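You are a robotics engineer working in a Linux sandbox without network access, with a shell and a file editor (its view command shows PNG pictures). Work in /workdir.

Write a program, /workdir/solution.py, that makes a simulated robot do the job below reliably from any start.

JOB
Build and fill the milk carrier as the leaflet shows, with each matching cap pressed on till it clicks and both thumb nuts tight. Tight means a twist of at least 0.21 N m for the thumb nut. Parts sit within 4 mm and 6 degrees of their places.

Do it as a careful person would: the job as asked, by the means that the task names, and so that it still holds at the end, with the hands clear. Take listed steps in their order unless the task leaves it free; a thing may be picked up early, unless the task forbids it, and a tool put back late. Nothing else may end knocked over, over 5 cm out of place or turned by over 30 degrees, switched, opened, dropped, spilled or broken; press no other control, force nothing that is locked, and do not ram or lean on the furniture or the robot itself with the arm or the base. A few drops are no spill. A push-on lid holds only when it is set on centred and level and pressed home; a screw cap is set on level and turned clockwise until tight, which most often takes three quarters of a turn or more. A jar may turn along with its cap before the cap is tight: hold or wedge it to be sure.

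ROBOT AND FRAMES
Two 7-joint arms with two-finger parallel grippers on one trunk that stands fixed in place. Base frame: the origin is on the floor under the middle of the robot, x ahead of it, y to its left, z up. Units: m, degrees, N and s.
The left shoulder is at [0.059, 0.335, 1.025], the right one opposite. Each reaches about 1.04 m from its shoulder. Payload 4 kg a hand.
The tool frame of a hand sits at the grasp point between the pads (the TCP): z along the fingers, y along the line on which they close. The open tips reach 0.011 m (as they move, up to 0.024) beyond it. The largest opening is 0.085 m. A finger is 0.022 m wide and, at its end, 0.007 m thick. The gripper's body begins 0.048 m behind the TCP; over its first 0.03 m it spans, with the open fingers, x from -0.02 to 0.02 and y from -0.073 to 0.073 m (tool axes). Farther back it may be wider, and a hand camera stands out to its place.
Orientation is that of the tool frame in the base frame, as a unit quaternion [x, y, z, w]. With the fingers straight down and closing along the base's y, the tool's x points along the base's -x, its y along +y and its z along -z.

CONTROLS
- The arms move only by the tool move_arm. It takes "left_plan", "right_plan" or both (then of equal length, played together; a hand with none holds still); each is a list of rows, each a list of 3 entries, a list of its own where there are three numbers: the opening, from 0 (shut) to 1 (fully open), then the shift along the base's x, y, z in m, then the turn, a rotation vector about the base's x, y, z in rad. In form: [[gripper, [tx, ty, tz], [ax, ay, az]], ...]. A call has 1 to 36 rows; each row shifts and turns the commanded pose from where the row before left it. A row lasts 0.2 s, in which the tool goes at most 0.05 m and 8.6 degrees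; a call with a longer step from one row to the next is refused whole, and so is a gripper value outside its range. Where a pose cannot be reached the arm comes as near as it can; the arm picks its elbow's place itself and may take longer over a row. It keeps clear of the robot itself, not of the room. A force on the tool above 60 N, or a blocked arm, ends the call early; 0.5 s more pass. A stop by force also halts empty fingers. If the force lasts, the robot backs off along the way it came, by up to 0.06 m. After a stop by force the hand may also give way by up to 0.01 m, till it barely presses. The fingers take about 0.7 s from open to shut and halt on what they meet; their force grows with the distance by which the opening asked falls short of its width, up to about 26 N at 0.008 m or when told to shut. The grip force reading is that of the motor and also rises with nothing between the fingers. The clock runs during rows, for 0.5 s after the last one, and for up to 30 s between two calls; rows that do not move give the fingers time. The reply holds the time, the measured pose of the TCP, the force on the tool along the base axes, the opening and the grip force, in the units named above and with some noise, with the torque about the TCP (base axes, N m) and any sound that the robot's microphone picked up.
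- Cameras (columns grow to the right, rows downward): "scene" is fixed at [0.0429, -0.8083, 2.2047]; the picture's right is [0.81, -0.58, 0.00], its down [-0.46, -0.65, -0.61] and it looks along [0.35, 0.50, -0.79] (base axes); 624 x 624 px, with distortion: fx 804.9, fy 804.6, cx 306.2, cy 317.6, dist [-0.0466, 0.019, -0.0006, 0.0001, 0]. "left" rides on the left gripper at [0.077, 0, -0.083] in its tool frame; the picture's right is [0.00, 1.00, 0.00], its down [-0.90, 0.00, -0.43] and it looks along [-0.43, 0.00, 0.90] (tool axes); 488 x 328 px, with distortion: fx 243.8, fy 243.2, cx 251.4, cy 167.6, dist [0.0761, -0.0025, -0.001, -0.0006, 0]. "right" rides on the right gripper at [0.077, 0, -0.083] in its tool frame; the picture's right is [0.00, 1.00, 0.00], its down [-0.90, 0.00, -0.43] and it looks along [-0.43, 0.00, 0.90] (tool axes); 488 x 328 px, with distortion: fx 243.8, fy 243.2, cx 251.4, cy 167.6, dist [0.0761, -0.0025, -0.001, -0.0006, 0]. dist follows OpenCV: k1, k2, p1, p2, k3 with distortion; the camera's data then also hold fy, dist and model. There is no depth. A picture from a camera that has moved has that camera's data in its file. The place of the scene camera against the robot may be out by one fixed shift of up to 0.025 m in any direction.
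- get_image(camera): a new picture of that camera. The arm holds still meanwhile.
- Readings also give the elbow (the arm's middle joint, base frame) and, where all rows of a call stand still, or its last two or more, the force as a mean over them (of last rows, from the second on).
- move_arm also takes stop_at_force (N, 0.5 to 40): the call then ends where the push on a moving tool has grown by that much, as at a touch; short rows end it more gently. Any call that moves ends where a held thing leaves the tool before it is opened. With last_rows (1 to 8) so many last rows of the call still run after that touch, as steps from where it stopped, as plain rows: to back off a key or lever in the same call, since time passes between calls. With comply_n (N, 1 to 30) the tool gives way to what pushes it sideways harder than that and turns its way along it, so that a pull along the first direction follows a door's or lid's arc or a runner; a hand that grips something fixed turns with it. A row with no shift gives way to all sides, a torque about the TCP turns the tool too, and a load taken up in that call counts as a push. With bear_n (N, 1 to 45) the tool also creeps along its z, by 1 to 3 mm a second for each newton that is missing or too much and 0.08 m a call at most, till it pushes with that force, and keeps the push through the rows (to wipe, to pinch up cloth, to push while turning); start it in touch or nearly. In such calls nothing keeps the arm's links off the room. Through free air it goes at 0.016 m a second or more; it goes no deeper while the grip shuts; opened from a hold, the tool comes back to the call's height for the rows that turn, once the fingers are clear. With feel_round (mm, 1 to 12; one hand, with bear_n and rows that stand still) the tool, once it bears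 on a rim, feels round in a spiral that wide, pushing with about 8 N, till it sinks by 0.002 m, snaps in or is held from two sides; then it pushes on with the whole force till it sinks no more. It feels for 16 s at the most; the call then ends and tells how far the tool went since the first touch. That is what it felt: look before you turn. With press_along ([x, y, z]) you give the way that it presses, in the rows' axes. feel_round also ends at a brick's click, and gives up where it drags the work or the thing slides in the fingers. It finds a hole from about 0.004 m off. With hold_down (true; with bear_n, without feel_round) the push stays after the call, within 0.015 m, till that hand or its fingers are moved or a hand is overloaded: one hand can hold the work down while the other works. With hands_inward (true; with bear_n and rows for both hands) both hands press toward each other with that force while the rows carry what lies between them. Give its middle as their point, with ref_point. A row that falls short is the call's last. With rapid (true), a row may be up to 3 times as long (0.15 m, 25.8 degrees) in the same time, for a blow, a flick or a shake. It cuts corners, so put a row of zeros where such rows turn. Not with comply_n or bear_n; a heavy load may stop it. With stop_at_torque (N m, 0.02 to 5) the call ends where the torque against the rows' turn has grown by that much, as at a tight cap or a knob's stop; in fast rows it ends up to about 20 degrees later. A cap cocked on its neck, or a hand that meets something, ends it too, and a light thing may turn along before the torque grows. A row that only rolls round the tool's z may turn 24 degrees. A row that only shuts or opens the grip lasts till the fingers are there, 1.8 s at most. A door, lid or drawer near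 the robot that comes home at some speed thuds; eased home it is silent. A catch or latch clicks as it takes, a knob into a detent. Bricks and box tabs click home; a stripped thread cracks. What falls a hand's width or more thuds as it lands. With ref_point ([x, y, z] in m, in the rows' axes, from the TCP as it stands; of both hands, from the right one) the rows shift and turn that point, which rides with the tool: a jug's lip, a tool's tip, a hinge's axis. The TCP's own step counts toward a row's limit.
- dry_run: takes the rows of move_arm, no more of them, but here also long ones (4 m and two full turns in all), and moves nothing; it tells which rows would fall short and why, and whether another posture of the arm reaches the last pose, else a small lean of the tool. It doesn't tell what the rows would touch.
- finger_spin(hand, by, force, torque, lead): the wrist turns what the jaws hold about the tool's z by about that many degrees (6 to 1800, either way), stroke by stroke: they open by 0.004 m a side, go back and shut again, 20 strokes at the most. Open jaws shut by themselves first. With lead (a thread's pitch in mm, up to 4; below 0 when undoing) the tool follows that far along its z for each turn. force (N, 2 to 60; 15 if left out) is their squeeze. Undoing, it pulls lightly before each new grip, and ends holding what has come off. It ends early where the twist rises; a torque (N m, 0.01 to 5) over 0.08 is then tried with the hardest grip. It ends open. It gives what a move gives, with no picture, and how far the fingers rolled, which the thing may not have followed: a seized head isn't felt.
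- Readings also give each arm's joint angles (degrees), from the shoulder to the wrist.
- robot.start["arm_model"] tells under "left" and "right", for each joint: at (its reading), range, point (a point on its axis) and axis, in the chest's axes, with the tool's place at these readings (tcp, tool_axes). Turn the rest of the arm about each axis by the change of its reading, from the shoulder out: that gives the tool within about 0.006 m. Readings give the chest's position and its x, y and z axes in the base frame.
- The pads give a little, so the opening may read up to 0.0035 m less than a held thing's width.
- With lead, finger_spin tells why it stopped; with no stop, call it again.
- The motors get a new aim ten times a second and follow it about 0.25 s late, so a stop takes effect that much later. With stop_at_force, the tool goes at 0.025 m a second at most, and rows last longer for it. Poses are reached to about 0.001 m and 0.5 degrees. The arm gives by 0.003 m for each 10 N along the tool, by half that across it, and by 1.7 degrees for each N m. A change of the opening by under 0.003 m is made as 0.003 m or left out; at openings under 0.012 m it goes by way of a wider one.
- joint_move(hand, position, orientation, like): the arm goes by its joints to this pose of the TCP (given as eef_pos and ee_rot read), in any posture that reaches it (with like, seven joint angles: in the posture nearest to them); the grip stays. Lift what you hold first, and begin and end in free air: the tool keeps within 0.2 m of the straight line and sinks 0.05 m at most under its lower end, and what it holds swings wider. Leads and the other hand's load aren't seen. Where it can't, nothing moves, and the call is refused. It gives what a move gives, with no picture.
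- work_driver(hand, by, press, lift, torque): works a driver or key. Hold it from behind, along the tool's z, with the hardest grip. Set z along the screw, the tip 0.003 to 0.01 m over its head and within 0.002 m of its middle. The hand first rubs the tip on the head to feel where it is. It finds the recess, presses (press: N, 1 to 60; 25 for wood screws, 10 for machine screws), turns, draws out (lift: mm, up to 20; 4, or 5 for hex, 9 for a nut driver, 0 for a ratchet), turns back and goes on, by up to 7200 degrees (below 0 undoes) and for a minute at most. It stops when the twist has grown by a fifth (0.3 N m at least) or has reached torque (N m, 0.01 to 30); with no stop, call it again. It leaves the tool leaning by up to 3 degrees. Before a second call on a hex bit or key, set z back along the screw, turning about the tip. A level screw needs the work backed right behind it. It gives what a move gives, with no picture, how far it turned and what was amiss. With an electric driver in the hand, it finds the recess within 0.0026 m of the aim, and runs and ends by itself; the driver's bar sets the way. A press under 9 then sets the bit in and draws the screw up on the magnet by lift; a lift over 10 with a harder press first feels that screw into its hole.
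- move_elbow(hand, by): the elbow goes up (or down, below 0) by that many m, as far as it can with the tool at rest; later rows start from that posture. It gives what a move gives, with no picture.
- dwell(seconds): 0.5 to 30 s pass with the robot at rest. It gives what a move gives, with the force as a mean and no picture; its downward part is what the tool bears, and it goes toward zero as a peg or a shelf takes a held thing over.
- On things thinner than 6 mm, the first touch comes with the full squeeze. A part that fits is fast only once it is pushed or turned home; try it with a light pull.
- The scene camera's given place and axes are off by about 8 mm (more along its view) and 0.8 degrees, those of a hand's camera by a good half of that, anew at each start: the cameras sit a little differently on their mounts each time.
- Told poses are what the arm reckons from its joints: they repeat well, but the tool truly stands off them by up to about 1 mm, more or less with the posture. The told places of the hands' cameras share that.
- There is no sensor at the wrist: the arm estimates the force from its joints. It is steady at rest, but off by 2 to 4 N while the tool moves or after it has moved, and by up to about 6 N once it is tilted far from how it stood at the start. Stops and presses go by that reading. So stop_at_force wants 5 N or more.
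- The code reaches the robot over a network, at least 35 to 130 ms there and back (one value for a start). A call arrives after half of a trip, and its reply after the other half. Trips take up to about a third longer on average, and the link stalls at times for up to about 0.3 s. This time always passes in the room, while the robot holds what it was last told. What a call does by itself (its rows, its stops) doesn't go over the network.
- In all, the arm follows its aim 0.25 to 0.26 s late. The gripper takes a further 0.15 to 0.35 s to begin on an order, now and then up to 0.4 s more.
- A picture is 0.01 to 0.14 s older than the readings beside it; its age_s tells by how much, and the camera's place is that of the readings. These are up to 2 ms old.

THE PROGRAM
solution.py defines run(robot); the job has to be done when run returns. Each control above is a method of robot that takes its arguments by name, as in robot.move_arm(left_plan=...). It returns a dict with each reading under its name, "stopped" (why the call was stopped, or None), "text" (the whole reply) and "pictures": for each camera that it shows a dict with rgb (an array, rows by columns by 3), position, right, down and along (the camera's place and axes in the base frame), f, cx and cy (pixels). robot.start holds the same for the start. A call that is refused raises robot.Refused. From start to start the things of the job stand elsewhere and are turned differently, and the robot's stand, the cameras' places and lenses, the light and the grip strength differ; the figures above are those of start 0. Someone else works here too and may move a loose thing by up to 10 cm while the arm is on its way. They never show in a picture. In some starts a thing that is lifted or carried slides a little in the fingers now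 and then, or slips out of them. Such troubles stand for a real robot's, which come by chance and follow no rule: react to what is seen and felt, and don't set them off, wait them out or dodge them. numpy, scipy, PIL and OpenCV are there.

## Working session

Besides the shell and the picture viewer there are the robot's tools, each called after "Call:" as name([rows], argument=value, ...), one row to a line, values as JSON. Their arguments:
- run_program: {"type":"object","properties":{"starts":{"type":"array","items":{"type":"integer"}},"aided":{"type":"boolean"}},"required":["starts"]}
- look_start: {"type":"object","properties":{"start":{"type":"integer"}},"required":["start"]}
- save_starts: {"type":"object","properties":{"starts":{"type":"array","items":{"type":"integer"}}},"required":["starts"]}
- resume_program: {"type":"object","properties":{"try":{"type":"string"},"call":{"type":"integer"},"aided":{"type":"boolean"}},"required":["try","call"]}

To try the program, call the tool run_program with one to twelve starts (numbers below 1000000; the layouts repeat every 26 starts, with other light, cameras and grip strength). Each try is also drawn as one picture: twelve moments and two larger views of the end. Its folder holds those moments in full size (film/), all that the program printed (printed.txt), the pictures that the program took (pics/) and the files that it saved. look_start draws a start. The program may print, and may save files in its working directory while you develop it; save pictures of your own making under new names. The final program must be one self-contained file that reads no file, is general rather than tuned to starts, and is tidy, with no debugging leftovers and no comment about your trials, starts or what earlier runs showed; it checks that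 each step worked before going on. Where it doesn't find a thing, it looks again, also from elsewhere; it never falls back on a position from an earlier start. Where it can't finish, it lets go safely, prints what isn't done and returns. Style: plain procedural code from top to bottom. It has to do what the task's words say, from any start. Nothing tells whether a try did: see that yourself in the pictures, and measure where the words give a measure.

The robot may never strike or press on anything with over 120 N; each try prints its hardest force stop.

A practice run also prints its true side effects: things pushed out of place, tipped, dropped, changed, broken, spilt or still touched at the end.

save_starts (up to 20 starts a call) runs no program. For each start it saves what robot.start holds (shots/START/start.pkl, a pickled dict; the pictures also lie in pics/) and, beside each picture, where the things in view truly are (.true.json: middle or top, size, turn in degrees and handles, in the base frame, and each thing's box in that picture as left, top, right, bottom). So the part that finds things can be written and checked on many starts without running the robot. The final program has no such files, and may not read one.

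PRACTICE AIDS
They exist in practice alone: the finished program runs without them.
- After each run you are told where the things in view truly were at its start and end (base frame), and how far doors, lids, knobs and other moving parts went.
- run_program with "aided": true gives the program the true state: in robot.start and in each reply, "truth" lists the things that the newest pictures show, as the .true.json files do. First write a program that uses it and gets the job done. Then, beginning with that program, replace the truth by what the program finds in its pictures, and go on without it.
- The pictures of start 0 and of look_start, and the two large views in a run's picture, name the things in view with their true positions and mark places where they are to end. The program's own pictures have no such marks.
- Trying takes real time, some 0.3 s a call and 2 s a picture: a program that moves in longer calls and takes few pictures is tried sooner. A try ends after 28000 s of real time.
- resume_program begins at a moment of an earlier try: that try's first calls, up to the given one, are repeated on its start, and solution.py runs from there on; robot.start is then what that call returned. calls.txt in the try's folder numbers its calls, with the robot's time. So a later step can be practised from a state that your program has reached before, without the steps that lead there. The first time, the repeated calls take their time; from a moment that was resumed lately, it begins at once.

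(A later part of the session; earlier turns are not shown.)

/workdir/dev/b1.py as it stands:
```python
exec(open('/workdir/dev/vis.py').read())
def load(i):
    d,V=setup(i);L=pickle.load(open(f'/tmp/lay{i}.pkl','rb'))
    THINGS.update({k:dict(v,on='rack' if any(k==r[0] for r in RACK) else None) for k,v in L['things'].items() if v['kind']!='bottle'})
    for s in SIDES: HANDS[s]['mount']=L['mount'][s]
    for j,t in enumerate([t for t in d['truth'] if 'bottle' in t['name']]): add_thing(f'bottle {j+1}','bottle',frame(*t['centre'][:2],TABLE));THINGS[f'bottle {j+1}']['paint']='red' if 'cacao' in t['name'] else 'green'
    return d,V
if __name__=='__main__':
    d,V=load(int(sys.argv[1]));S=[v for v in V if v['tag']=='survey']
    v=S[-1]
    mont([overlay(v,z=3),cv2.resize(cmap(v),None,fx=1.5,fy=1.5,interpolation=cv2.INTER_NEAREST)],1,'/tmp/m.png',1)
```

```bash
cd /workdir; cat src/c_wvision2.py; cat /tmp/a.py; cat dev/off.py
```

```text
# ---------------------------------------------------------------- finding a thing however it lies

OUTLOOKS = unit(DICE.normal(size=(400, 3)))


def rays_of(view, pixels):
    fx, fy, cx, cy, *lens = view["lens"]
    flat = cv2.undistortPoints(np.reshape(pixels, (-1, 1, 2)).astype(float), np.array([[fx, 0, cx], [0, fy, cy], [0, 0, 1]]), np.array(lens))
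    return unit(np.dstack([flat, np.ones((len(flat), 1))]) @ eye_of(view)[:3, :3].T).reshape(*np.shape(pixels)[:-1], 3)


def with_depths(view, boxes):
    """The view with each pixel's distance to the nearest of these boxes or of the fingers."""
    eye, rays = eye_of(view)[:3, 3], rays_of(view, np.indices(view["image"].shape[1::-1]).T[::2, ::2])
    depths = np.full(rays.shape[:2], 9.0)
    for inverse in np.linalg.inv(np.concatenate([boxes, view["hand"]])):
        start, step = placed(inverse, eye), rays @ inverse[:3, :3].T + 1e-12
        near, far = ((-np.sign(step) - start) / step).max(2), ((np.sign(step) - start) / step).min(2)
        depths = np.where((0 < near) & (near < far), np.minimum(depths, near), depths)
    return dict(view, depths=cv2.erode(depths, np.ones((2, 2))))


def in_sight(view, points):
    """The pixels of points, and whether they lie in the picture with nothing known in front of them."""
    pixels, inside = project(view, points)
    pixels = np.where(inside[..., None], pixels, 0)
    u, v = np.moveaxis((pixels / 2).astype(int), -1, 0)
    return pixels, inside & (np.linalg.norm(points - eye_of(view)[:3, 3], axis=-1) < view["depths"][v, u] + 0.005)


def on_edges(view, points, along):
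    """How well points lie on edges of the picture that run along their directions, and whether they are in sight."""
    pixels, seen = in_sight(view, points)
    tangent = unit(project(view, points + 0.001 * along)[0] - pixels)
    return edge_strength(view, pixels, tangent[..., ::-1] * [-1, 1]), seen


def has_colour(view, points, tint):
    pixels, seen = in_sight(view, points)
    u, v = np.moveaxis((pixels + 0.5).astype(int), -1, 0)
    return seen & ((colour_map(view)[v, u] & abs(tint) > 0) == (tint > 0)), seen


def lines_in(view):
    """The rays to the two ends of each straight edge in a picture, other than those of the fingers."""
    large = cv2.resize(view["image"], None, fx=2, fy=2, interpolation=cv2.INTER_CUBIC)
    found = [cv2.createLineSegmentDetector().detect(np.clip(16 * np.sqrt(np.abs(large[..., k])), 0, 255).astype(np.uint8))[0] for k in (0, 2)]
    ends = np.concatenate([np.zeros((0, 2, 2))] + [lines.reshape(-1, 2, 2) for lines in found if lines is not None]) / 2 - 0.25
    u, v = (ends.mean(1) / 2).astype(int).T
    return rays_of(view, ends[(np.linalg.norm(ends[:, 0] - ends[:, 1], axis=1) > 10) & (view["depths"][v, u] > 0.135)])


def spans(rays, sights):
    """Whether each sight runs between the two rays that go with it."""
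    return (sights[..., None, :] * rays).sum(-1).min(-1) > (rays[..., 0, :] * rays[..., 1, :]).sum(-1)


def stray_edges(views, middle, radius, known):
    """The straight edges in space that several views show around a place and that lie on nothing known, best first.

    Any two lines from two views may make an edge; the best edges use up the lines that show them.
    """
    lines = [lines_in(view) for view in views]
    rays, eyes = np.concatenate(lines), np.repeat([eye_of(view)[:3, 3] for view in views], list(map(len, lines)), axis=0)
    planes, pairs, ends = unit(np.cross(rays[:, 0], rays[:, 1])), [], []
    for i in range(len(rays)):
        reaches = (planes * (eyes - eyes[i])).sum(1)[:, None] / (planes @ rays[i].T + 1e-12)
        edges = eyes[i] + reaches[..., None] * rays[i]
        good = (np.abs(planes @ planes[i]) < 0.985) & (reaches.min(1) > 0.05) & spans(rays, unit(edges.mean(1) - eyes))
        good &= (np.linalg.norm(edges - middle, axis=2).max(1) < radius + 0.1) & (edges[..., 2].min(1) > TABLE - 0.004)
        pairs += [(i, j) for j in np.flatnonzero(good)]
        ends.extend(edges[good])
    pairs, ends = np.reshape(pairs, (-1, 2)).astype(int), np.reshape(ends, (-1, 2, 3))
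    steps = ends[:, 1:] - ends[:, :1]
    points = ends[:, :1] + np.linspace(0.05, 0.95, 9)[:, None] * steps
    looks = (on_edges(view, points, unit(steps)) for view in views)
    merit = (sum(((match - 0.3) * seen).mean(1) for match, seen in looks) - 0.8) * np.linalg.norm(steps[:, 0], axis=1) ** 0.5
    order, kept = np.argsort(-merit)[:np.sum(merit > 0)], []
    while len(order) and len(kept) < 40:
        sights = unit(ends[order[0]] - eyes[:, None])
        in_plane = np.abs(rays @ unit(np.cross(sights[:, 0], sights[:, 1]))[..., None]).max((1, 2)) < 0.005
        used = in_plane & spans(sights, unit(rays.sum(1)))
        if np.median(clear_of(points[order[0]], known)) > 0.003:
            kept.append(ends[order[0]])
        order = order[1:][~used[pairs[order[1:]]].any(1)]
    return kept


def frames_on_edges(model, edges):
    """Frames that put a thing's edge on one of these, and a face next to it through another one, or else level or upright."""
    rows, found = model["edges"], [NOTHING]
    own = np.tile(np.eye(4), (4, len(rows), 1, 1))
    for k, (sign, face) in enumerate(itertools.product((-1, 1), (6, 9))):
        along, normal = sign * rows[:, 3:6], rows[:, face:face + 3]
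        own[k, :, :3] = np.stack([along, np.cross(normal, along), normal, rows[:, :3]], -1)
    own = own.reshape(-1, 4, 4)
    beside = [(edge, edge + 0.013 * unit(np.cross(edge[1] - edge[0], [0, 0, s]))) for edge in edges[:8] for s in (-1, 1)]
    for first, second in [*itertools.permutations(edges, 2), *beside, *((edge, edge - [0, 0, 0.013]) for edge in edges[:8])]:
        along, between_them = unit(first[1] - first[0]), second - first.mean(0)
        normal = np.cross(along, between_them)
        normal = normal[np.argmax(np.linalg.norm(normal, axis=1))]
        if np.linalg.norm(normal) > 0.012 and np.abs(between_them @ unit(normal)).max() < 0.004:
            for normal in (unit(normal), -unit(normal)):
                pair = np.eye(4)
                pair[:3] = np.column_stack([along, np.cross(normal, along), normal, first.mean(0)])
                ends = own[:, :3] @ np.linalg.inv(pair) @ np.vstack([np.vstack([first, second]).T, np.ones(4)])
                fits = ((ends > rows[:, :3].min(0)[:, None] - 0.003) & (ends < rows[:, :3].max(0)[:, None] + 0.003)).all((1, 2))
                found.append(pair @ np.linalg.inv(own[fits]) if normal[2] > -0.3 else NOTHING)
    return np.concatenate(found)


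def dyes_of(name):
    return [(colours(THINGS[name]["paint"]) if tint == PAINT else tint, np.array(points)) for tint, points in DYES[THINGS[name]["kind"]]]


def heart_of(name):
    return frame(*dyes_of(name)[0][1].mean(0))


def coloured_points(name, views, middle, radius, step):
    """The points over the table around a place, outside all known things, that have a thing's colour in the views."""
    points = np.mgrid[-radius:radius:step, -radius:radius:step, 0.006:0.22:step].reshape(3, -1).T + [*middle[:2], TABLE]
    points = points[(placed(np.linalg.inv(THINGS["table"]["at"]), points)[:, :2] * [1, -1]).min(1) > -0.01]
    hits, shown = np.sum([has_colour(view, points, dyes_of(name)[0][0]) for view in views], axis=0)
    points = points[(hits > 1) & (hits > 0.6 * shown)]
    return points[clear_of(points, boxes_but(name)) > 0.001]


def coloured_patches(name, views, middle):
    """Up to three places on the table at which the views show a thing's colour on something unknown, the nearest ones first."""
    points = coloured_points(name, [with_depths(view, boxes_but(name)) for view in views], middle, 0.7, 0.008)
    points, places = points[points[:, 2] < TABLE + 0.05], []
    counts = cKDTree(points).query_ball_point(points, 0.016, return_length=True)
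    merit = np.minimum(counts, 12) / (0.3 + np.linalg.norm(points - middle, axis=1))
    for point in points[np.argsort(-merit)]:
        if len(places) < 3 and all(np.linalg.norm(point - place) > 0.09 for place in places):
            places.append(point)
    return places


def frames_on_colour(name, points):
    """Frames, turned at random, that put a thing's coloured skin at some of the points."""
    if not len(points):
        return NOTHING
    frames = random_frames(DICE.choice(points, 20000))
    frames[:, :3, 3:] -= frames[:, :3, :3] @ DICE.choice(dyes_of(name)[0][1], len(frames))[..., None]
    return frames


def levelled(name, frames, ups):
    """The frames turned about the thing's heart, so that these directions in it point up."""
    axes = np.cross(unit(ups), frames[:, 2, :3])
    turn = frames_at(Rotation.from_rotvec(unit(axes) * np.arcsin(np.linalg.norm(axes, axis=1, keepdims=True))))
    return frames @ heart_of(name) @ turn @ np.linalg.inv(heart_of(name))


def laid_down(name, frames):
    """The frames with the thing turned onto its nearest face and set on the table."""
    ups = frames[:, 2, :3]
    frames = levelled(name, frames, ups * (np.abs(ups) == np.abs(ups).max(1, keepdims=True)))
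    frames[:, 2, 3] += TABLE - lowest_of(frames[:, None] @ model_of(name)["boxes"])
    return frames


def marks_of(name, count):
    """So many of a thing's edge points and its coloured points, each set with a table of the outlooks from which the thing doesn't hide them."""
    def exposed(points):
        return np.array([~hidden(eye, points, model["boxes"], 0.005) for eye in 0.3 * OUTLOOKS + heart_of(name)[:3, 3]])

    model = model_of(name)
    rows = model["edges"][np.linspace(0, len(model["edges"]) - 1, min(count, len(model["edges"]))).astype(int)]
    return rows, exposed(rows[:, :3]), [(tint, points, exposed(points)) for tint, points in dyes_of(name)]


def likeness(name, views, frames, marks):
    """For each frame, by how much the edges and colours that the views show of the thing outweigh those that are missing."""
    rows, exposed, dyes = marks
    axes, merit = frames[:, :3, :3].transpose(0, 2, 1), np.zeros(len(frames))
    points, along, first, second = (rows[:, k:k + 3] @ axes for k in (0, 3, 6, 9))
    points += frames[:, None, :3, 3]
    for view in views:
        eye = eye_of(view)[:3, 3]
        outlook = np.argmax((axes @ (eye - (frames @ heart_of(name))[:, :3, 3])[..., None])[..., 0] @ OUTLOOKS.T, axis=1)
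        first_shows, second_shows = (first * (eye - points)).sum(2) > 0, (second * (eye - points)).sum(2) > 0
        shows = np.where((rows[:, 6:9] * rows[:, 9:12]).sum(1) < 0.87, first_shows | second_shows, first_shows ^ second_shows)
        match, seen = on_edges(view, points, along)
        merit += ((match - 0.25) * (shows & seen & exposed[outlook])).mean(1)
        for tint, dyed, bare in dyes:
            hits, seen = has_colour(view, dyed @ axes + frames[:, None, :3, 3], tint)
            merit += 0.4 * ((hits - 0.8 * seen) * bare[outlook]).mean(1)
    return merit / len(views)


def unrest(name, frames):
    """By how much a thing at each frame would hang in the air, or else be inside another one without having fallen into its place.

    It may have pushed other loose things aside.
    """
    boxes = frames[:, None] @ model_of(name)["boxes"]
    steps = np.linalg.inv(THINGS[name]["at"]) @ frames
    fallen = (np.linalg.norm(steps[:, :2, 3], axis=1) < 0.005) & (steps[:, 2, 2] > 0.99)
    yielding = [each for each in loose_things() if model_of(each) is not model_of(name)]
    inside = np.min([gaps(boxes, boxes_but(name, "rack", "floor", *yielding)), gaps(boxes, boxes_of(["rack", "floor"])) + 0.015,
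                     np.maximum(gaps(boxes, boxes_of(yielding)), -0.004)], axis=0)
    return np.maximum(gaps(boxes, boxes_but(name)), -inside * ~fallen)


def likeliest(name, views, frames):
    """The likeliest frame for a thing, bred from these by keeping the best ones, flipping them and stirring them."""
    points = model_of(name)["edges"][:, :3]
    heart, size, few, many = heart_of(name), np.ptp(points, axis=0).max() / 2, marks_of(name, 50), marks_of(name, 250)
    flips = np.array([frame(), frame(tilt=(np.pi, 0)), frame(tilt=(0, np.pi)), frame(yaw=np.pi), frame(tilt=(np.pi / 2, 0))])
    for spread in (0.004, 0.003, 0.002, 0.0015, 0.001, 0.001, 0.0007, 0.0005, 0):
        merit = np.concatenate([likeness(name, views, some, few if len(frames) > 10000 else many) for some in np.array_split(frames, 1 + len(frames) // 1000)])
        best = np.argsort(-merit)[:1500]
        frames, merit = frames[best], merit[best] - 12 * np.maximum(unrest(name, frames[best]) - 0.002 - spread, 0)
        if not spread:
            return frames[np.argmax(merit)], merit.max()
        order = np.argsort(-merit)
        cells = np.round(((frames[order] @ heart)[:, :3] * [size * bool(model_of(name)["symmetry"]), 0, size, 1]).reshape(-1, 12) / 0.004)
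        frames = frames[order[np.sort(np.unique(cells, axis=0, return_index=True)[1])][:int(20 + 30000 * spread)]]
        twirl, shift = DICE.normal(size=(2, len(frames) * 24, 3)) * spread
        stirs = frames_at(Rotation.from_rotvec(twirl / size), shift / 2).reshape(-1, 24, 4, 4)
        stirs[:, :len(flips)] = flips
        frames = (frames[:, None] @ heart @ stirs @ np.linalg.inv(heart)).reshape(-1, 4, 4)


def settle(name, views):
    """Fit a thing to its edges every way, and lay it level where it very nearly is."""
    model = model_of(name)
    size = np.ptp(model["edges"][:, :3], axis=0).max() / 2
    align(name, views, 0.001, np.diag([1, 1, 1, 1 / size, 1 / size, 1 / size])[:6 if model["symmetry"] else 5])
    where = THINGS[name]["at"][None]
    THINGS[name]["at"] = levelled(name, where, where[:, 2, :3] * (np.abs(where[:, 2, :3]) > 0.04 + 0.002 / size))[0]
    height = lowest_of(boxes_of([name])) - TABLE
    if height < 0.003:
        THINGS[name]["at"] = frame(z=-height) @ THINGS[name]["at"]
    if THINGS[name]["kind"] == "bar" and THINGS[name]["at"][2, 2] < 0:
        THINGS[name]["at"] = THINGS[name]["at"] @ frame(z=0.016, tilt=(np.pi, 0))
    align(name, views, 0.001)


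def examine(name, views, middle, radius):
    """Look for a part around a place, however it lies. Returns whether the views show it."""
    known = boxes_but(name)
    views = [with_depths(view, known) for view in views]
    frames = np.array([frame(z=-depth) @ THINGS[name]["at"] for depth in np.arange(0, 0.2, 0.002)])
    if model_of(name)["symmetry"]:
        frames = np.concatenate([frames, frames_on_edges(model_of(name), stray_edges(views, middle, radius, known))])
    if THINGS[name]["kind"] in ("block", "bottle", "cap", "nut"):
        frames = np.concatenate([frames, frames_on_colour(name, coloured_points(name, views, middle, radius, 0.005))])
    where, merit = likeliest(name, views, np.concatenate([frames, laid_down(name, frames)]))
    if merit > 0.08:
        THINGS[name].update(at=where, on=None)
        settle(name, views)
    return merit > 0.08
exec(open('/workdir/dev/off.py').read())
v=loadv('038_start176',105); goal=HANDS['left']['aim'].copy(); op=HANDS['left']['opening']
ck('038_start176',511)
side='left';print(goal,op, THINGS['bar 1']['at'][:3,3])
HANDS[side]['opening']=op
for k in range(3):
    c=route(side,goal);print(np.round([HANDS[side]['aim'],*c],3))
    P=path_to(side,goal);print(len(P))
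P=np.vstack([HANDS[side]['aim'],P])
for p in P: print(r3(p[:3]*1000,0),r3(p[3:]/DEG,0),r3(room(p,outline_of(side),obstacles(side))*1000),r3((lowest(p,outline_of(side)))*1000,0))
import sys,os;sys.path.insert(0,'/workdir/dev');os.chdir('/tmp')
exec(open('/workdir/dev/head.py').read())
from mont import mont
class R0: start={}
def ck(run,n): restore(R0,f'/workdir/runs/{run}/ck/{n}.pkl')
def loadv(run,n):
    v,c=pickle.load(open(f'/workdir/runs/{run}/v/{n}.pkl','rb'));v['image']=v['image'].astype(np.float32);THINGS.clear();THINGS.update(c['things']);HANDS.update({s:dict(h,hold=h.get('hold') and Hold(*h['hold'])) for s,h in c['hands'].items()});STATE.update(c['state']);STATE['reply']={};return v
def top(extra=(),s=900):
    T=np.linalg.inv(THINGS['table']['at']);im=np.full((int(.62*s),int(1.2*s),3),60,np.uint8)
    def draw(B,col):
        for b in B:
            c=(T@b@np.array(list(itertools.product((-1,1),(-1,1),(-1,1),(1,)))).T).T
            cv2.polylines(im,[cv2.convexHull(np.c_[-c[:,1]*s+20,(.6-c[:,0])*s].astype(np.int32))],True,col,1)
    for n,t in THINGS.items(): draw(boxes_of([n])[:4] if t['kind'] in LOOSE else boxes_of([n]),{'red':(0,0,255),'green':(0,255,0)}.get(t.get('paint'),(255,255,255)))
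    for B,col in extra: draw(B,col)
    return im
def fix_old():
    for t in THINGS.values(): t.setdefault('on','floor' if t.get('seated') else None);t.setdefault('doubts',0)
_lv=loadv
def loadv(run,n): v=_lv(run,n);fix_old();return v
_ck=ck
def ck(run,n): _ck(run,n);fix_old()
```

```bash
cd /workdir; export OMP_NUM_THREADS=1; python3 /tmp/a.py 2>&1 | head -60; cat dev/sim.py | head -120; for r in runs/038_*; do echo $r $(grep -c snap $r/log.txt) $(grep -c "torque asked" $r/log.txt); done
```

```text
[ 0.7942  0.0496  0.9348 -1.3061  0.0349 -0.6113] 0.037000000000000005 [0.8038 0.0141 0.74  ]
[[ 0.566  0.065  0.924  1.088 -0.002 -0.085]
 [ 0.566  0.065  0.924  1.088 -0.002 -0.085]
 [ 0.68   0.057  0.929 -0.109  0.016 -0.348]
 [ 0.794  0.05   0.935 -1.306  0.035 -0.611]
 [ 0.794  0.05   0.935 -1.306  0.035 -0.611]]
24
[[ 0.566  0.065  0.924  1.088 -0.002 -0.085]
 [ 0.566  0.065  0.924  1.088 -0.002 -0.085]
 [ 0.68   0.057  0.929 -0.109  0.016 -0.348]
 [ 0.794  0.05   0.935 -1.306  0.035 -0.611]
 [ 0.794  0.05   0.935 -1.306  0.035 -0.611]]
24
[[ 0.566  0.065  0.924  1.088 -0.002 -0.085]
 [ 0.566  0.065  0.924  1.088 -0.002 -0.085]
 [ 0.68   0.057  0.929 -0.109  0.016 -0.348]
 [ 0.794  0.05   0.935 -1.306  0.035 -0.611]
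 [ 0.794  0.05   0.935 -1.306  0.035 -0.611]]
24
[566.0, 65.0, 924.0] [62.0, -0.0, -5.0] [0.6] [900.0]
[566.0, 65.0, 924.0] [62.0, -0.0, -5.0] [0.6] [900.0]
[566.0, 65.0, 924.0] [62.0, -0.0, -5.0] [0.6] [900.0]
[579.0, 64.0, 924.0] [55.0, -0.0, -7.0] [0.4] [900.0]
[591.0, 63.0, 925.0] [47.0, 0.0, -8.0] [0.8] [901.0]
[604.0, 63.0, 926.0] [39.0, 0.0, -10.0] [1.3] [901.0]
[617.0, 62.0, 926.0] [32.0, 0.0, -12.0] [5.4] [901.0]
[629.0, 61.0, 927.0] [24.0, 0.0, -13.0] [2.7] [902.0]
[642.0, 60.0, 927.0] [17.0, 1.0, -15.0] [2.7] [902.0]
[655.0, 59.0, 928.0] [9.0, 1.0, -17.0] [3.3] [903.0]
[667.0, 58.0, 929.0] [1.0, 1.0, -18.0] [5.4] [903.0]
[680.0, 57.0, 929.0] [-6.0, 1.0, -20.0] [18.7] [904.0]
[680.0, 57.0, 929.0] [-6.0, 1.0, -20.0] [18.7] [904.0]
[693.0, 57.0, 930.0] [-14.0, 1.0, -22.0] [30.0] [904.0]
[706.0, 56.0, 930.0] [-21.0, 1.0, -23.0] [30.0] [905.0]
[718.0, 55.0, 931.0] [-29.0, 1.0, -25.0] [30.0] [905.0]
[731.0, 54.0, 932.0] [-37.0, 1.0, -27.0] [30.0] [906.0]
[744.0, 53.0, 932.0] [-44.0, 2.0, -28.0] [30.0] [906.0]
[756.0, 52.0, 933.0] [-52.0, 2.0, -30.0] [30.0] [907.0]
[769.0, 51.0, 934.0] [-60.0, 2.0, -32.0] [30.0] [908.0]
[782.0, 50.0, 934.0] [-67.0, 2.0, -33.0] [30.0] [908.0]
[794.0, 50.0, 935.0] [-75.0, 2.0, -35.0] [30.0] [909.0]
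[794.0, 50.0, 935.0] [-75.0, 2.0, -35.0] [30.0] [909.0]
[794.0, 50.0, 935.0] [-75.0, 2.0, -35.0] [30.0] [909.0]
[794.0, 50.0, 935.0] [-75.0, 2.0, -35.0] [30.0] [909.0]
# kinematic simulator: python3 dev/sim.py first last [seed]
import sys
ARGS=sys.argv[1:];__name__='sim'
exec(open('/workdir/dev/b1.py').read())
import traceback,os
NOTES=[];COUNT={};REAL={k:globals()[k] for k in ('tool','reading','read_pose')}
def tool(side): return frame_of(HANDS[side]['aim'])
def reading(side,name): return np.array(HANDS[side]['opening']) if name=='opening' else Q[side].copy()
Q={};WORST={}
def note_posture(side):
    q=Q[side];_,p,a=linkage(side,q[None])
    for k,v in (('wall',-placed(np.linalg.inv(STATE['wall']),p[0,3])[1]*100),('j6',q[5]),('j2',q[1]),('-j6',-q[5]),('-j7',-abs(q[6])),('-j5',-abs(q[4])),('-sw',-abs(a[0,3,2])*100)): WORST[k]=min(WORST.get(k,999),round(v))
def track(side,path):
    for g in frames_of(between(path,0.023,4*DEG)):
        q=Q[side][None];n=(stepped(side,q,linkage(side,q)[0][0],DEG)-q)[0];beyond=Q[side]-np.clip(Q[side],-155,155)
        Q[side]=stepped(side,q,g,-np.clip(n@beyond*0.6,-5,5)*DEG)[0];note_posture(side)
class FakeRobot:
    class Refused(Exception): pass
    def __init__(s,start): s.start=start
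    def joint_move(s,hand,like,position,orientation):
        q=np.array([like])
        for _ in range(2): q=stepped(hand,q,tool(hand))
        mid=np.linalg.norm((linkage(hand,(q+Q[hand])/2)[0][0]-tool(hand))[:3,3]);WORST['-dev']=min(WORST.get('-dev',0),-round(mid*1000,1))
        if os.environ.get('W'): print('  swing',hand,COUNT.get('now'),HANDS[hand]['holds'],Q[hand].round().astype(int).tolist(),q[0].round().astype(int).tolist(),'%.3f %.3f'%tuple(comfort(hand,np.vstack([Q[hand],q]))),'room %.3f'%room(HANDS[hand]['aim'],outline_of(hand),obstacles(hand))[0])
        Q[hand]=q[0];note_posture(hand);COUNT['jm']=COUNT.get('jm',0)+1;return {'stopped':None}
def take_reply(r): return r
def read_pose(side): return HANDS[side]['aim'].copy()
def play(paths,**o):
    for side,path in paths.items():
        hand=HANDS[side];n0=len(NOTES);fine=np.vstack([path[0],between(path,0.01,4*DEG)])
        r=reach(side,fine).min()
        if r<-0.008 and len(paths)==1 and COUNT.get('live'): NOTES.append(f"reach{r*1000:.0f}:{COUNT.get('now')}")
        if len(paths)==1 and COUNT.get('live'):
            o=HANDS[other(side)];g=room(fine,hand_boxes(hand['hold'].width if hand['holds'] else hand['opening']),frame_of(o['aim'])@hand_boxes(o['hold'].width if o['holds'] else o['opening'])).min()
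            if g<0.001 and hand['opening']>0: NOTES.append(f'hands{g*1000:.0f}')
        if COUNT.get('live') and hand['opening']>0 or hand['holds']:
            g=room(fine,hand_boxes(hand['hold'].width if hand['holds'] else hand['opening']),boxes_but(hand['holds'],COUNT.get('now'),'floor')).min()
            if g<-0.0015: NOTES.append(f"hit{g*1000:.0f}:{COUNT.get('now')}")
        if os.environ.get('V') and len(NOTES)>n0: print(NOTES[-1],side,[f.name for f in traceback.extract_stack()][-7:-1],path[0].round(2),path[-1].round(2),limits(side,fine).min(1).round(2),[n for n in THINGS if n!=hand['holds'] and room(fine,outline_of(side),boxes_of([n])).min()<0])
        hand['aim']=path[-1];track(side,path);COUNT['calls']=COUNT.get('calls',0)+1
        if hand['holds']: THINGS[hand['holds']]['at']=tool(side)@hand['grip']
    COUNT['rows']=COUNT.get('rows',0)+max(map(len,paths.values()))
def snap(c): return {}
def locate(*a): return True
def refresh(v): return False
def look_at_load(*a): pass
def find_fallen(n): NOTES.append('FF')
def is_held(s): return True
if os.environ.get('OFF'):
    def mind_elbow(s,p): return 36
def press_on(side,seat): lower(side,seat,0);return True
def push_home(side,seat): lower(side,seat,0);return True
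def spin(side,name,*a): HANDS[side].update(holds=None,opening=0.042);THINGS[name]['at']=frame(z=-0.002)@THINGS[name]['at'];return True
def wrap(name,before):
    f=globals()[name]
    def g(*a,**k): before(*a,**k);return f(*a,**k)
    globals()[name]=g
def _take(n,c):
    COUNT['now']=n
    if c['merit']<0.004: NOTES.append(f"low{c['merit']*1000:.0f}:{n}")
    if c['hold'].turns==(90,): NOTES.append('across')
wrap('take',_take)
wrap('set_aside',lambda n,*a,**k:NOTES.append('A'+str(k.get('depth',''))+':'+n.replace(' ','')))
wrap('shift_floor',lambda *a:NOTES.append('F'))
wrap('tighten',lambda n:COUNT.update(now=n))
_cs=choose_slide
def choose_slide(*a):
    COUNT['now']='bar 1';r=_cs(*a)
    if r: NOTES.append('rake' if r[-1] else 'PUSH')
    return r
_lr=low_route;ROUTES=[]
def low_route(side,goal):
    t=time.process_time();r=_lr(side,goal);COUNT['lrt']=max(COUNT.get('lrt',0),time.process_time()-t)
    if r is None: NOTES.append('HIGH:'+HANDS[side]['holds'].replace(' ',''))
    else:
        g=HANDS[side]['grip'];p=evenly(r,0.016);ROUTES.append((HANDS[side]['holds'],frames_of(p)@g,lowest(p,g@model_of(HANDS[side]['holds'])['boxes'])-TABLE,{n:dict(t) for n,t in THINGS.items()}))
    return r
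def scatter(seed):
    rng=np.random.default_rng(seed);T=THINGS['table']['at']
    for n in rng.permutation(loose_things())[:int(ARGS[3]) if len(ARGS)>3 else 2]:
        old=THINGS[n]['at']
        for _ in range(100):
            d=rng.uniform(0.04,0.1)*np.exp(2j*np.pi*rng.random())
            THINGS[n]['at']=frame(d.real,d.imag)@old@frame(yaw=rng.uniform(-.4,.4))
            b=np.linalg.inv(T)@boxes_of([n])[0]
            if gaps(boxes_of([n])[None],np.concatenate([boxes_but(n,'table'),boxes_of(['table'])[:1]]))[0]>0.015 and b[0,3]-abs(b[0,:3]).sum()>0.02 and b[0,3]<0.42 and min(np.linalg.norm((THINGS[n]['at'][:3,3]-HANDS[s]['shoulder'])[:2]) for s in SIDES)<max(0.8,min(np.linalg.norm((old[:3,3]-HANDS[s]['shoulder'])[:2]) for s in SIDES)): break
        else: THINGS[n]['at']=old
def start(i,seed=None):
    fake={k:globals()[k] for k in REAL};globals().update(REAL);d,V=load(i);globals().update(fake);NOTES.clear();COUNT.clear()
    m=THINGS['floor']['at'][:3,3];T=THINGS['table']['at']
    STATE.update(ceiling=CRUISE,survey=[v for v in V if v['tag']=='survey'],wall=T,sides=[s for s in SIDES if np.linalg.norm(m-HANDS[s]['shoulder'])<0.92] or by_distance(m)[:1])
    choose_parking(T)
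    STATE['robot']=FakeRobot(d['start'])
    for s in SIDES: Q[s]=np.array(d['start'][s+'_joint angles'],float);track(s,np.array([HANDS[s]['aim'],parking(s)]));HANDS[s].update(aim=parking(s),opening=0.0)
    WORST.clear()
    for t in THINGS.values(): t.setdefault('on',None);t.setdefault('doubts',0)
    STATE['misses']=0
    for n in named('cap'):
        if not THINGS[n].get('paint'): THINGS[n]['paint']='red' if [THINGS[m].get('paint') for m in named('cap')].count('red')<2 else 'green'
    if seed is not None: scatter(seed*100+i)
    COUNT['live']=True
if ARGS and ARGS[0]!='-':
  for i in ([int(a) for a in ARGS[0].split(',')] if ',' in ARGS[0] else range(int(ARGS[0]),26,int(ARGS[1]))):
    t=time.process_time();start(i,int(ARGS[2]) if len(ARGS)>2 else None);res='ok'
    for attempt in range(2):
        try:
            if attempt: clear_hands()
            make_room();NOTES.append('|');build();clear_hands();break
        except Trouble as e:
            res='TROUBLE';NOTES.append(f'<{e} @{COUNT.get("now")} {[f.name for f in traceback.extract_tb(sys.exc_info()[2])][-4:]}>')
            pickle.dump((THINGS,{s:dict(h,hold=None) for s,h in HANDS.items()}),open(f'/tmp/simfail{i}.pkl','wb'))
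    print(i,res,f"{time.process_time()-t:.0f}s lr{COUNT.get('lrt',0):.1f}",'calls',COUNT['calls'],'jm',COUNT.get('jm',0),*[f'{k} {v}' for k,v in WORST.items()],'|',' '.join(dict.fromkeys(NOTES)),flush=True)
runs/038_start157 4 3
runs/038_start160 4 3
runs/038_start161 4 3
runs/038_start162 4 3
runs/038_start163 0 0
runs/038_start167 4 3
runs/038_start172 4 3
runs/038_start174 4 3
runs/038_start175 4 3
runs/038_start176 4 0
runs/038_start177 0 0
runs/038_start178 4 3
```

```bash
cd /workdir; cat dev/lg.sh; cat dev/hooks.py | head -150; grep -n "" runs/038_start177/trace.txt | head -60
```

```text
#!/bin/bash
# lg.sh RUN FROM TO [all]: compact log between calls
f=/workdir/runs/$1/log.txt
awk -v a=$2 -v b=$3 '{n=$1; gsub(/[^0-9]/,"",n); if ($0 ~ /^ *\[[0-9]+ t/) cur=n+0} cur>=a && cur<=b' $f | { if [ -z "$4" ]; then grep -v "^   \[" ; else cat; fi; } | sed 's/move_arm //; s/stop_at_force/saf/; s/hardest press of base, trunk or arm so far/HP/; s/ez1.*wall ...../ /; s/(.* hand): the force.*//; s/sig \[[^]]*\] //; s/, /,/g; s/-0\.0\b/0/g; s/\.0\b//g' | cut -c1-170
# development hooks, exec'd after src in the same namespace
import time,pickle,os,sys,traceback
np.set_printoptions(precision=4,suppress=True,linewidth=200)
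LOG=open('log.txt','w',buffering=1)
MINWALL=[9];CALLS=[0];PICS=[0];VIEWS=[]
def log(*a): print(f"[{CALLS[0]} t{STATE['reply'].get('clock',0):.0f} p{PICS[0]}]",*a,file=LOG)
def r3(x,n=1): return np.round(np.asarray(x,float),n).tolist()
def fr(f): return f"{r3(f[:3,3]*1000)} rot{r3(Rotation.from_matrix(f[:3,:3]).as_rotvec()/DEG)}"
class Spy:
    def __init__(s,r): s._r=r;s.start=r.start;s.Refused=r.Refused
    def __getattr__(s,n):
        f=getattr(s._r,n)
        def g(**k):
            try: rep=f(**k)
            except s.Refused as e: log('REFUSED',n,str(e)[:300]);print('REF',n,CALLS[0]);raise
            CALLS[0]+=1;CPU[n]=CPU.get(n,0)+1
            if n=='get_image': PICS[0]+=1
            elif n=='dry_run': pass
            else:
                opts={a:(r3(b,0) if a=='like' else b) for a,b in k.items() if 'plan' not in a and a not in ('position','orientation')};sides=[h for h in SIDES if h+'_plan' in k or k.get('hand')==h]
                extra={a:b for a,b in rep.items() if not a.startswith(('left','right','chest')) and a not in('text','pictures','truth','clock','stopped')}
                for h in sides:
                    w=''
                    if 'table' in THINGS: w=-placed(np.linalg.inv(THINGS['table']['at']),rep[h+'_elbow'])[1];MINWALL[0]=min(MINWALL[0],w);w=f"wall {w:.2f}"
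                    print(f"   [{CALLS[0]} t{rep['clock']:.0f}] {n} {h} {len(k.get(h+'_plan',[]))} {opts} pos{r3(np.array(rep[h+'_eef_pos'])*1000)} F{r3(rep[h+'_ft_force'])} op{rep[h+'_opening']*1000:.1f} j{[round(a) for a in rep[h+'_joint angles']]} ez{rep[h+'_elbow'][2]:.2f} {w} {(rep['stopped'] or '')[:75]} {({a:b for a,b in extra.items() if not a.startswith('stopped')}) or ''}",file=LOG)
            if 'truth' in rep: STATE['truth']=rep['truth']
            return rep
        return g
def overlay(v,names=None,z=2):
    im=cv2.resize(np.clip(v['image'][:,:,::-1]*1.2,0,255).astype(np.uint8),None,fx=z,fy=z,interpolation=cv2.INTER_CUBIC)
    for n in names or THINGS:
        s=trace(v,n,0.001)
        if not s: continue
        pl,w=peaks(s,np.zeros(len(s['pixels'])),1.5)
        for p,a,b in zip(s['pixels'],pl,w):
            cv2.circle(im,tuple((((p+.5)*z-.5)*16).astype(int).tolist()),14,(0,255,0) if b>.3 and abs(a)<.8 else (255,0,255),-1,cv2.LINE_AA,4)
    return im
def state(full=False):
    import copy
    return copy.deepcopy({'things':THINGS,'hands':{s:dict(h,hold=h['hold'] and tuple(h['hold'])) for s,h in HANDS.items()},'state':{k:v for k,v in STATE.items() if k not in('robot','reply') and (full or k!='survey')},'calls':CALLS[0],'pics':PICS[0]})
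def checkpoint(tag=''):
    os.makedirs('ck',exist_ok=True);pickle.dump(state(True),open(f'ck/{CALLS[0]}.pkl','wb'));log('CHECKPOINT',CALLS[0],tag)
def restore(robot,path):
    c=pickle.load(open(path,'rb'));STATE.clear();STATE.update(c['state'],robot=robot,reply=robot.start);THINGS.clear();THINGS.update(c['things']);HANDS.update({s:dict(h,hold=h.get('hold') and Hold(*h['hold'])) for s,h in c['hands'].items()});CALLS[0]=c['calls'];PICS[0]=c['pics'];STATE.setdefault('misses',0);[t.setdefault('doubts',0) for t in THINGS.values()]
_snap=snap
def snap(camera):
    v=_snap(camera);v['n']=PICS[0];os.makedirs('v',exist_ok=True)
    pickle.dump((dict(v,image=v['image'].astype(np.uint8)),state()),open(f"v/{PICS[0]}.pkl",'wb'));return v
def wrap(name,before=None,after=None):
    if name not in globals(): return
    f=globals()[name]
    def g(*a,**k):
        c=before(*a,**k) if before else None;t=time.process_time()
        r=f(*a,**k)
        if after: after(r,c,time.process_time()-t,*a,**k)
        return r
    globals()[name]=g
def _al(r,c,t,name,views,span,*a,**k):
    if a and len(a[0])==1: return
    if name!='trial' and len(views)<4 and STATE.get('ceiling')==CRUISE: log('align',name,[v.get('n') for v in views],span,'share %.2f'%r[0],'sig',r3(r[1]*1000,2),'d',fr(np.linalg.inv(c)@THINGS[name]['at']))
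wrap('align',lambda name,*a,**k:THINGS[name]['at'].copy(),_al)
wrap('search',None,lambda r,c,t,k,n,*a,**kw:log('search',k,n,[r3(w[:2,3]*1000,0) for w in r],'%.1fs'%t))
wrap('plan',None,lambda r,c,t,n,*a,**kw:CPU.update(plan=CPU.get('plan',0)+t))
STATE.setdefault('misses',0)
CPU={}
wrap('take',lambda n,r:log('TAKE',n,r['side'],round(r['merit']*1000,1),'grip',fr(r['grip']),'to',fr(r['way'][-1]) if 'way' in r else 'pass'),lambda r,*a:log('took',r))
wrap('set_aside',lambda n,*a,**k:log('SET ASIDE',n),lambda *a,**k:checkpoint_here('aside'))
wrap('find_again',lambda n,*a:log('FIND AGAIN',n))
wrap('shift_floor',lambda g:log('SLIDE',fr(g)))
wrap('route',None,lambda r,c,t,*a:log('route %.1fs'%t) if t>1.5 else 0)
wrap('calibrate',None,lambda r,c,t,*a:log('mounts',[r3(HANDS[s]['mount']*1000) for s in SIDES]))
def truth_errors():
    out=[]
    for t in STATE.get('truth',STATE['robot'].start.get('truth',[])):
        for key,k in (('floor','floor'),('end b','end board'),('side b','side board'),('long','long divider'),('short','short divider'),('block','block'),('bottle','bottle'),('bar','bar'),('nut','nut')):
            if key in t['name']:
                c=[(placed(T['at'],[0,0.003 if k=='end board' else 0,0])[:2]-t['centre'][:2])*1000 for T in THINGS.values() if T['kind']==k]
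                out.append(round(float(min(np.linalg.norm(c,axis=1))),1) if c else None)
    return out

def checkpoint_here(tag=''):
    take_reply(STATE['robot'].dwell(seconds=0.5));checkpoint(tag)
def guarded(f,*a):
    try: f(*a);return True
    except Exception:
        print('CRASH',traceback.format_exc()[-80:]);open("trace.txt","a").write(traceback.format_exc())
        try: checkpoint_here('failed');snap('scene')
        except Exception: pass
wrap('seat_part',lambda k,s,*a:log('SEAT',k,fr(s)),lambda r,c,t,k,*a:checkpoint_here('seated '+k))
wrap('lower',None,lambda r,c,t,side,seat,*a:log('part',fr(np.linalg.inv(seat)@held_at(side))))
wrap('steer',None,lambda r,c,t,side,w:log('steered',fr(np.linalg.inv(w)@held_at(side))))

def _ll(r,c,t,side,view,ground=None):
    d=np.linalg.inv(c)@HANDS[side]['grip']
    if np.abs(d-np.eye(4)).max()>1e-6: log('SLID',HANDS[side]['holds'],fr(d),'grounded' if ground else '')
wrap('look_at_load',lambda side,*a:HANDS[side]['grip'].copy(),_ll)

def _rec(name,side):
    log('DROPPED',name,fr(THINGS[name]['at']),'floor',fr(THINGS['floor']['at']),STATE['reply'].get('heard'));print('DROP',name,CALLS[0],'z',round((THINGS[name]['at'][2,3]-TABLE)*1000));checkpoint_here('dropped');snap('scene')
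wrap('recover',_rec)
wrap('withdraw',lambda *a:(log('WITHDRAW'),print('WD',CALLS[0])))
wrap('find_again',lambda n,*a:print('FA',n,CALLS[0]))
MERIT=[0]
wrap('likeliest',None,lambda r,*a:MERIT.__setitem__(0,r[1]))
def _lf(r,c,t,n,m,rad):
    log('LOOKED',n,r,'merit %.2f'%MERIT[0],fr(THINGS[n]['at']),'views',c+1,PICS[0],'%.0fs'%t);pickle.dump((n,c+1,PICS[0],m,None),open(f'set{c+1}.pkl','wb'))
    at=THINGS[n]['at'];print('LF',n,CALLS[0],'%.2f'%MERIT[0],f"tilt{np.degrees(np.arccos(np.clip(at[2,2],-1,1))):.0f} z{(lowest_of(boxes_of([n]))-TABLE)*1000:.0f}" if r else 'none')
wrap('look_for',lambda *a:PICS[0],_lf)
wrap('hand_over',lambda n,t:log('HAND OVER',n,t['side'],'at',fr(t['meeting']),'grip',fr(t['grip'])),lambda r,c,t,n,*a:(log('handed',r),print('HO',r,CALLS[0])))
wrap('plan_aside',None,lambda r,c,t,n,*a:log('plan aside',n,[g['side'] for g in r[0]],'%.0fs'%t))
wrap('close_on',None,lambda r,*a:r or print('MISS',CALLS[0]))
def crashlog(name):
    f=globals()[name]
    def g(*a):
        try: return f(*a)
        except Trouble: raise
        except Exception as e:
            if type(e).__name__!='Enough': print('CRASH',CALLS[0],repr(e)[:90]);open('trace.txt','a').write(traceback.format_exc());checkpoint('crash')
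            raise
    globals()[name]=g
for _n in ('survey','make_room','build','clear_hands','complete'): crashlog(_n)
wrap('put_down',lambda s,w:log('PUT DOWN',fr(w)))
wrap('survey',None,lambda *a:checkpoint_here('survey'))
wrap('make_room',None,lambda *a:checkpoint_here('room'))
wrap('tighten',None,lambda r,c,t,n:log('TIGHT',n))
def _tr(s,*a):
    Exception.__init__(s,*a)
    if type(s) in (Trouble,Blocked):
        print('TROUBLE',CALLS[0],str(a[0])[:70]);log('TROUBLE',a[0]);open('trace.txt','a').write(''.join(traceback.format_stack()[-14:]));checkpoint('trouble')
Trouble.__init__=_tr
1:  File "<frozen runpy>", line 203, in _run_module_as_main
2:  File "<frozen runpy>", line 88, in _run_code
5:  File "solution.py", line 2712, in run
6:    guarded(_run,robot)
7:  File "solution.py", line 2654, in guarded
8:    try: f(*a);return True
9:  File "solution.py", line 2562, in run
10:    build()
11:  File "solution.py", line 2685, in g
12:    try: return f(*a)
13:  File "solution.py", line 2520, in build
14:    seat_part(*step)
15:  File "solution.py", line 2624, in g
16:    r=f(*a,**k)
17:  File "solution.py", line 2500, in seat_part
18:    raise Trouble(f"the {of_kind} could not be seated")
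19:  File "solution.py", line 2699, in _tr
20:    print('TROUBLE',CALLS[0],str(a[0])[:70]);log('TROUBLE',a[0]);open('trace.txt','a').write(''.join(traceback.format_stack()[-14:]));checkpoint('trouble')
21:  File "<frozen runpy>", line 203, in _run_module_as_main
22:  File "<frozen runpy>", line 88, in _run_code
25:  File "solution.py", line 2712, in run
26:    guarded(_run,robot)
27:  File "solution.py", line 2654, in guarded
28:    try: f(*a);return True
29:  File "solution.py", line 2562, in run
30:    build()
31:  File "solution.py", line 2685, in g
32:    try: return f(*a)
33:  File "solution.py", line 2520, in build
34:    seat_part(*step)
35:  File "solution.py", line 2624, in g
36:    r=f(*a,**k)
37:  File "solution.py", line 2500, in seat_part
38:    raise Trouble(f"the {of_kind} could not be seated")
39:  File "solution.py", line 2699, in _tr
40:    print('TROUBLE',CALLS[0],str(a[0])[:70]);log('TROUBLE',a[0]);open('trace.txt','a').write(''.join(traceback.format_stack()[-14:]));checkpoint('trouble')
41:  File "<frozen runpy>", line 203, in _run_module_as_main
42:  File "<frozen runpy>", line 88, in _run_code
45:  File "solution.py", line 2712, in run
46:    guarded(_run,robot)
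47:  File "solution.py", line 2654, in guarded
48:    try: f(*a);return True
49:  File "solution.py", line 2562, in run
50:    build()
51:  File "solution.py", line 2685, in g
52:    try: return f(*a)
53:  File "solution.py", line 2520, in build
54:    seat_part(*step)
55:  File "solution.py", line 2624, in g
56:    r=f(*a,**k)
57:  File "solution.py", line 2500, in seat_part
58:    raise Trouble(f"the {of_kind} could not be seated")
59:  File "solution.py", line 2699, in _tr
60:    print('TROUBLE',CALLS[0],str(a[0])[:70]);log('TROUBLE',a[0]);open('trace.txt','a').write(''.join(traceback.format_stack()[-14:]));checkpoint('trouble')
```

```bash
cd /workdir; grep -n "TAKE end\|SLID\|DROPPED" runs/038_start177/log.txt | head; grep -h "SLID end" runs/03[3468]_*/log.txt | wc -l; grep "SLID end" runs/03[3468]_*/log.txt | sed 's/runs.//; s/.log.txt//' | cut -c1-140
```

```text
57:[66 t138 p26] SLID block 1 [-0.7, -0.0, -4.5] rot[0.0, -0.2, 0.0] 
94:[95 t194 p33] DROPPED nut 2 [588.8, 4.0, 779.5] rot[-0.1, -0.1, 16.1] floor [719.5, 99.6, 756.0] rot[0.0, 0.0, -1.0] None
127:[130 t284 p43] SLIDE [603.4, 127.5, 756.0] rot[0.0, 0.0, 4.0]
154:[154 t343 p50] TAKE end board 1 left 21.9 grip [-32.8, 0.0, 157.7] rot[179.4, 0.0, 14.1] to [610.5, 36.7, 756.0] rot[0.0, 0.0, 4.3]
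183:[175 t383 p55] TAKE end board 2 left 19.9 grip [-30.3, 0.0, 157.6] rot[0.0, 177.0, -0.0] to [596.2, 218.9, 756.0] rot[-0.0, -0.0, -175.8]
196:[185 t410 p58] SLID end board 2 [-29.3, 0.0, -32.1] rot[0.0, 11.8, 0.0] grounded
20
033_start107:[178 t348 p40] SLID end board 2 [8.1, -0.0, 8.0] rot[-0.0, -3.8, 0.0]
033_start107:[293 t465 p42] SLID end board 2 [9.4, -0.0, -2.1] rot[-0.0, -3.9, 0.0]
033_start107:[412 t595 p44] SLID end board 2 [22.2, -0.0, -4.8] rot[-0.0, -9.3, 0.0]
033_start107:[444 t648 p48] SLID end board 2 [6.6, 0.0, -0.9] rot[0.0, -2.6, -0.0]
033_start108:[147 t308 p36] SLID end board 1 [2.5, 0.0, -3.7] rot[0.0, -1.4, 0.0]
033_start110:[189 t367 p45] SLID end board 2 [1.3, -0.0, 3.1] rot[-0.0, -0.2, 0.0]
033_start111:[169 t331 p40] SLID end board 1 [-6.8, 0.0, -4.3] rot[0.0, 3.0, 0.0]
033_start119:[106 t255 p28] SLID end board 2 [-11.3, -0.0, -2.4] rot[-0.0, 4.8, -0.0]
034_start132:[124 t244 p33] SLID end board 2 [28.6, 0.0, -10.4] rot[-0.0, -10.0, -0.0] grounded
034_start132:[207 t352 p36] SLID end board 2 [-27.0, 0.0, -2.1] rot[0.0, 9.0, 0.0] grounded
034_start133:[147 t278 p37] SLID end board 1 [-15.9, -0.0, -18.3] rot[-0.0, 7.0, 0.0] grounded
034_start133:[176 t322 p42] SLID end board 2 [0.5, -0.0, -1.8] rot[-0.0, 0.2, -0.0] grounded
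036_start133:[150 t306 p43] SLID end board 2 [9.1, 0.0, -1.8] rot[0.0, -4.7, 0.0] grounded
036_start138:[48 t90 p15] SLID end board 1 [-1.0, -0.0, 11.6] rot[0.0, -0.2, -0.0] grounded
038_start163:[238 t416 p48] SLID end board 1 [-2.5, 0.0, -4.5] rot[0.0, 1.0, 0.0] grounded
038_start167:[148 t322 p42] SLID end board 2 [-4.5, -0.0, -1.4] rot[-0.0, 1.9, -0.0] grounded
038_start175:[63 t122 p19] SLID end board 1 [-10.5, -0.0, -2.5] rot[-0.0, 3.7, -0.0] grounded
038_start175:[104 t183 p24] SLID end board 2 [-0.8, -0.0, -13.4] rot[0.0, -0.1, 0.0] grounded
038_start176:[209 t357 p41] SLID end board 2 [0.5, -0.0, -18.4] rot[0.0, -0.1, 0.0] grounded
038_start177:[185 t410 p58] SLID end board 2 [-29.3, 0.0, -32.1] rot[0.0, 11.8, 0.0] grounded
```

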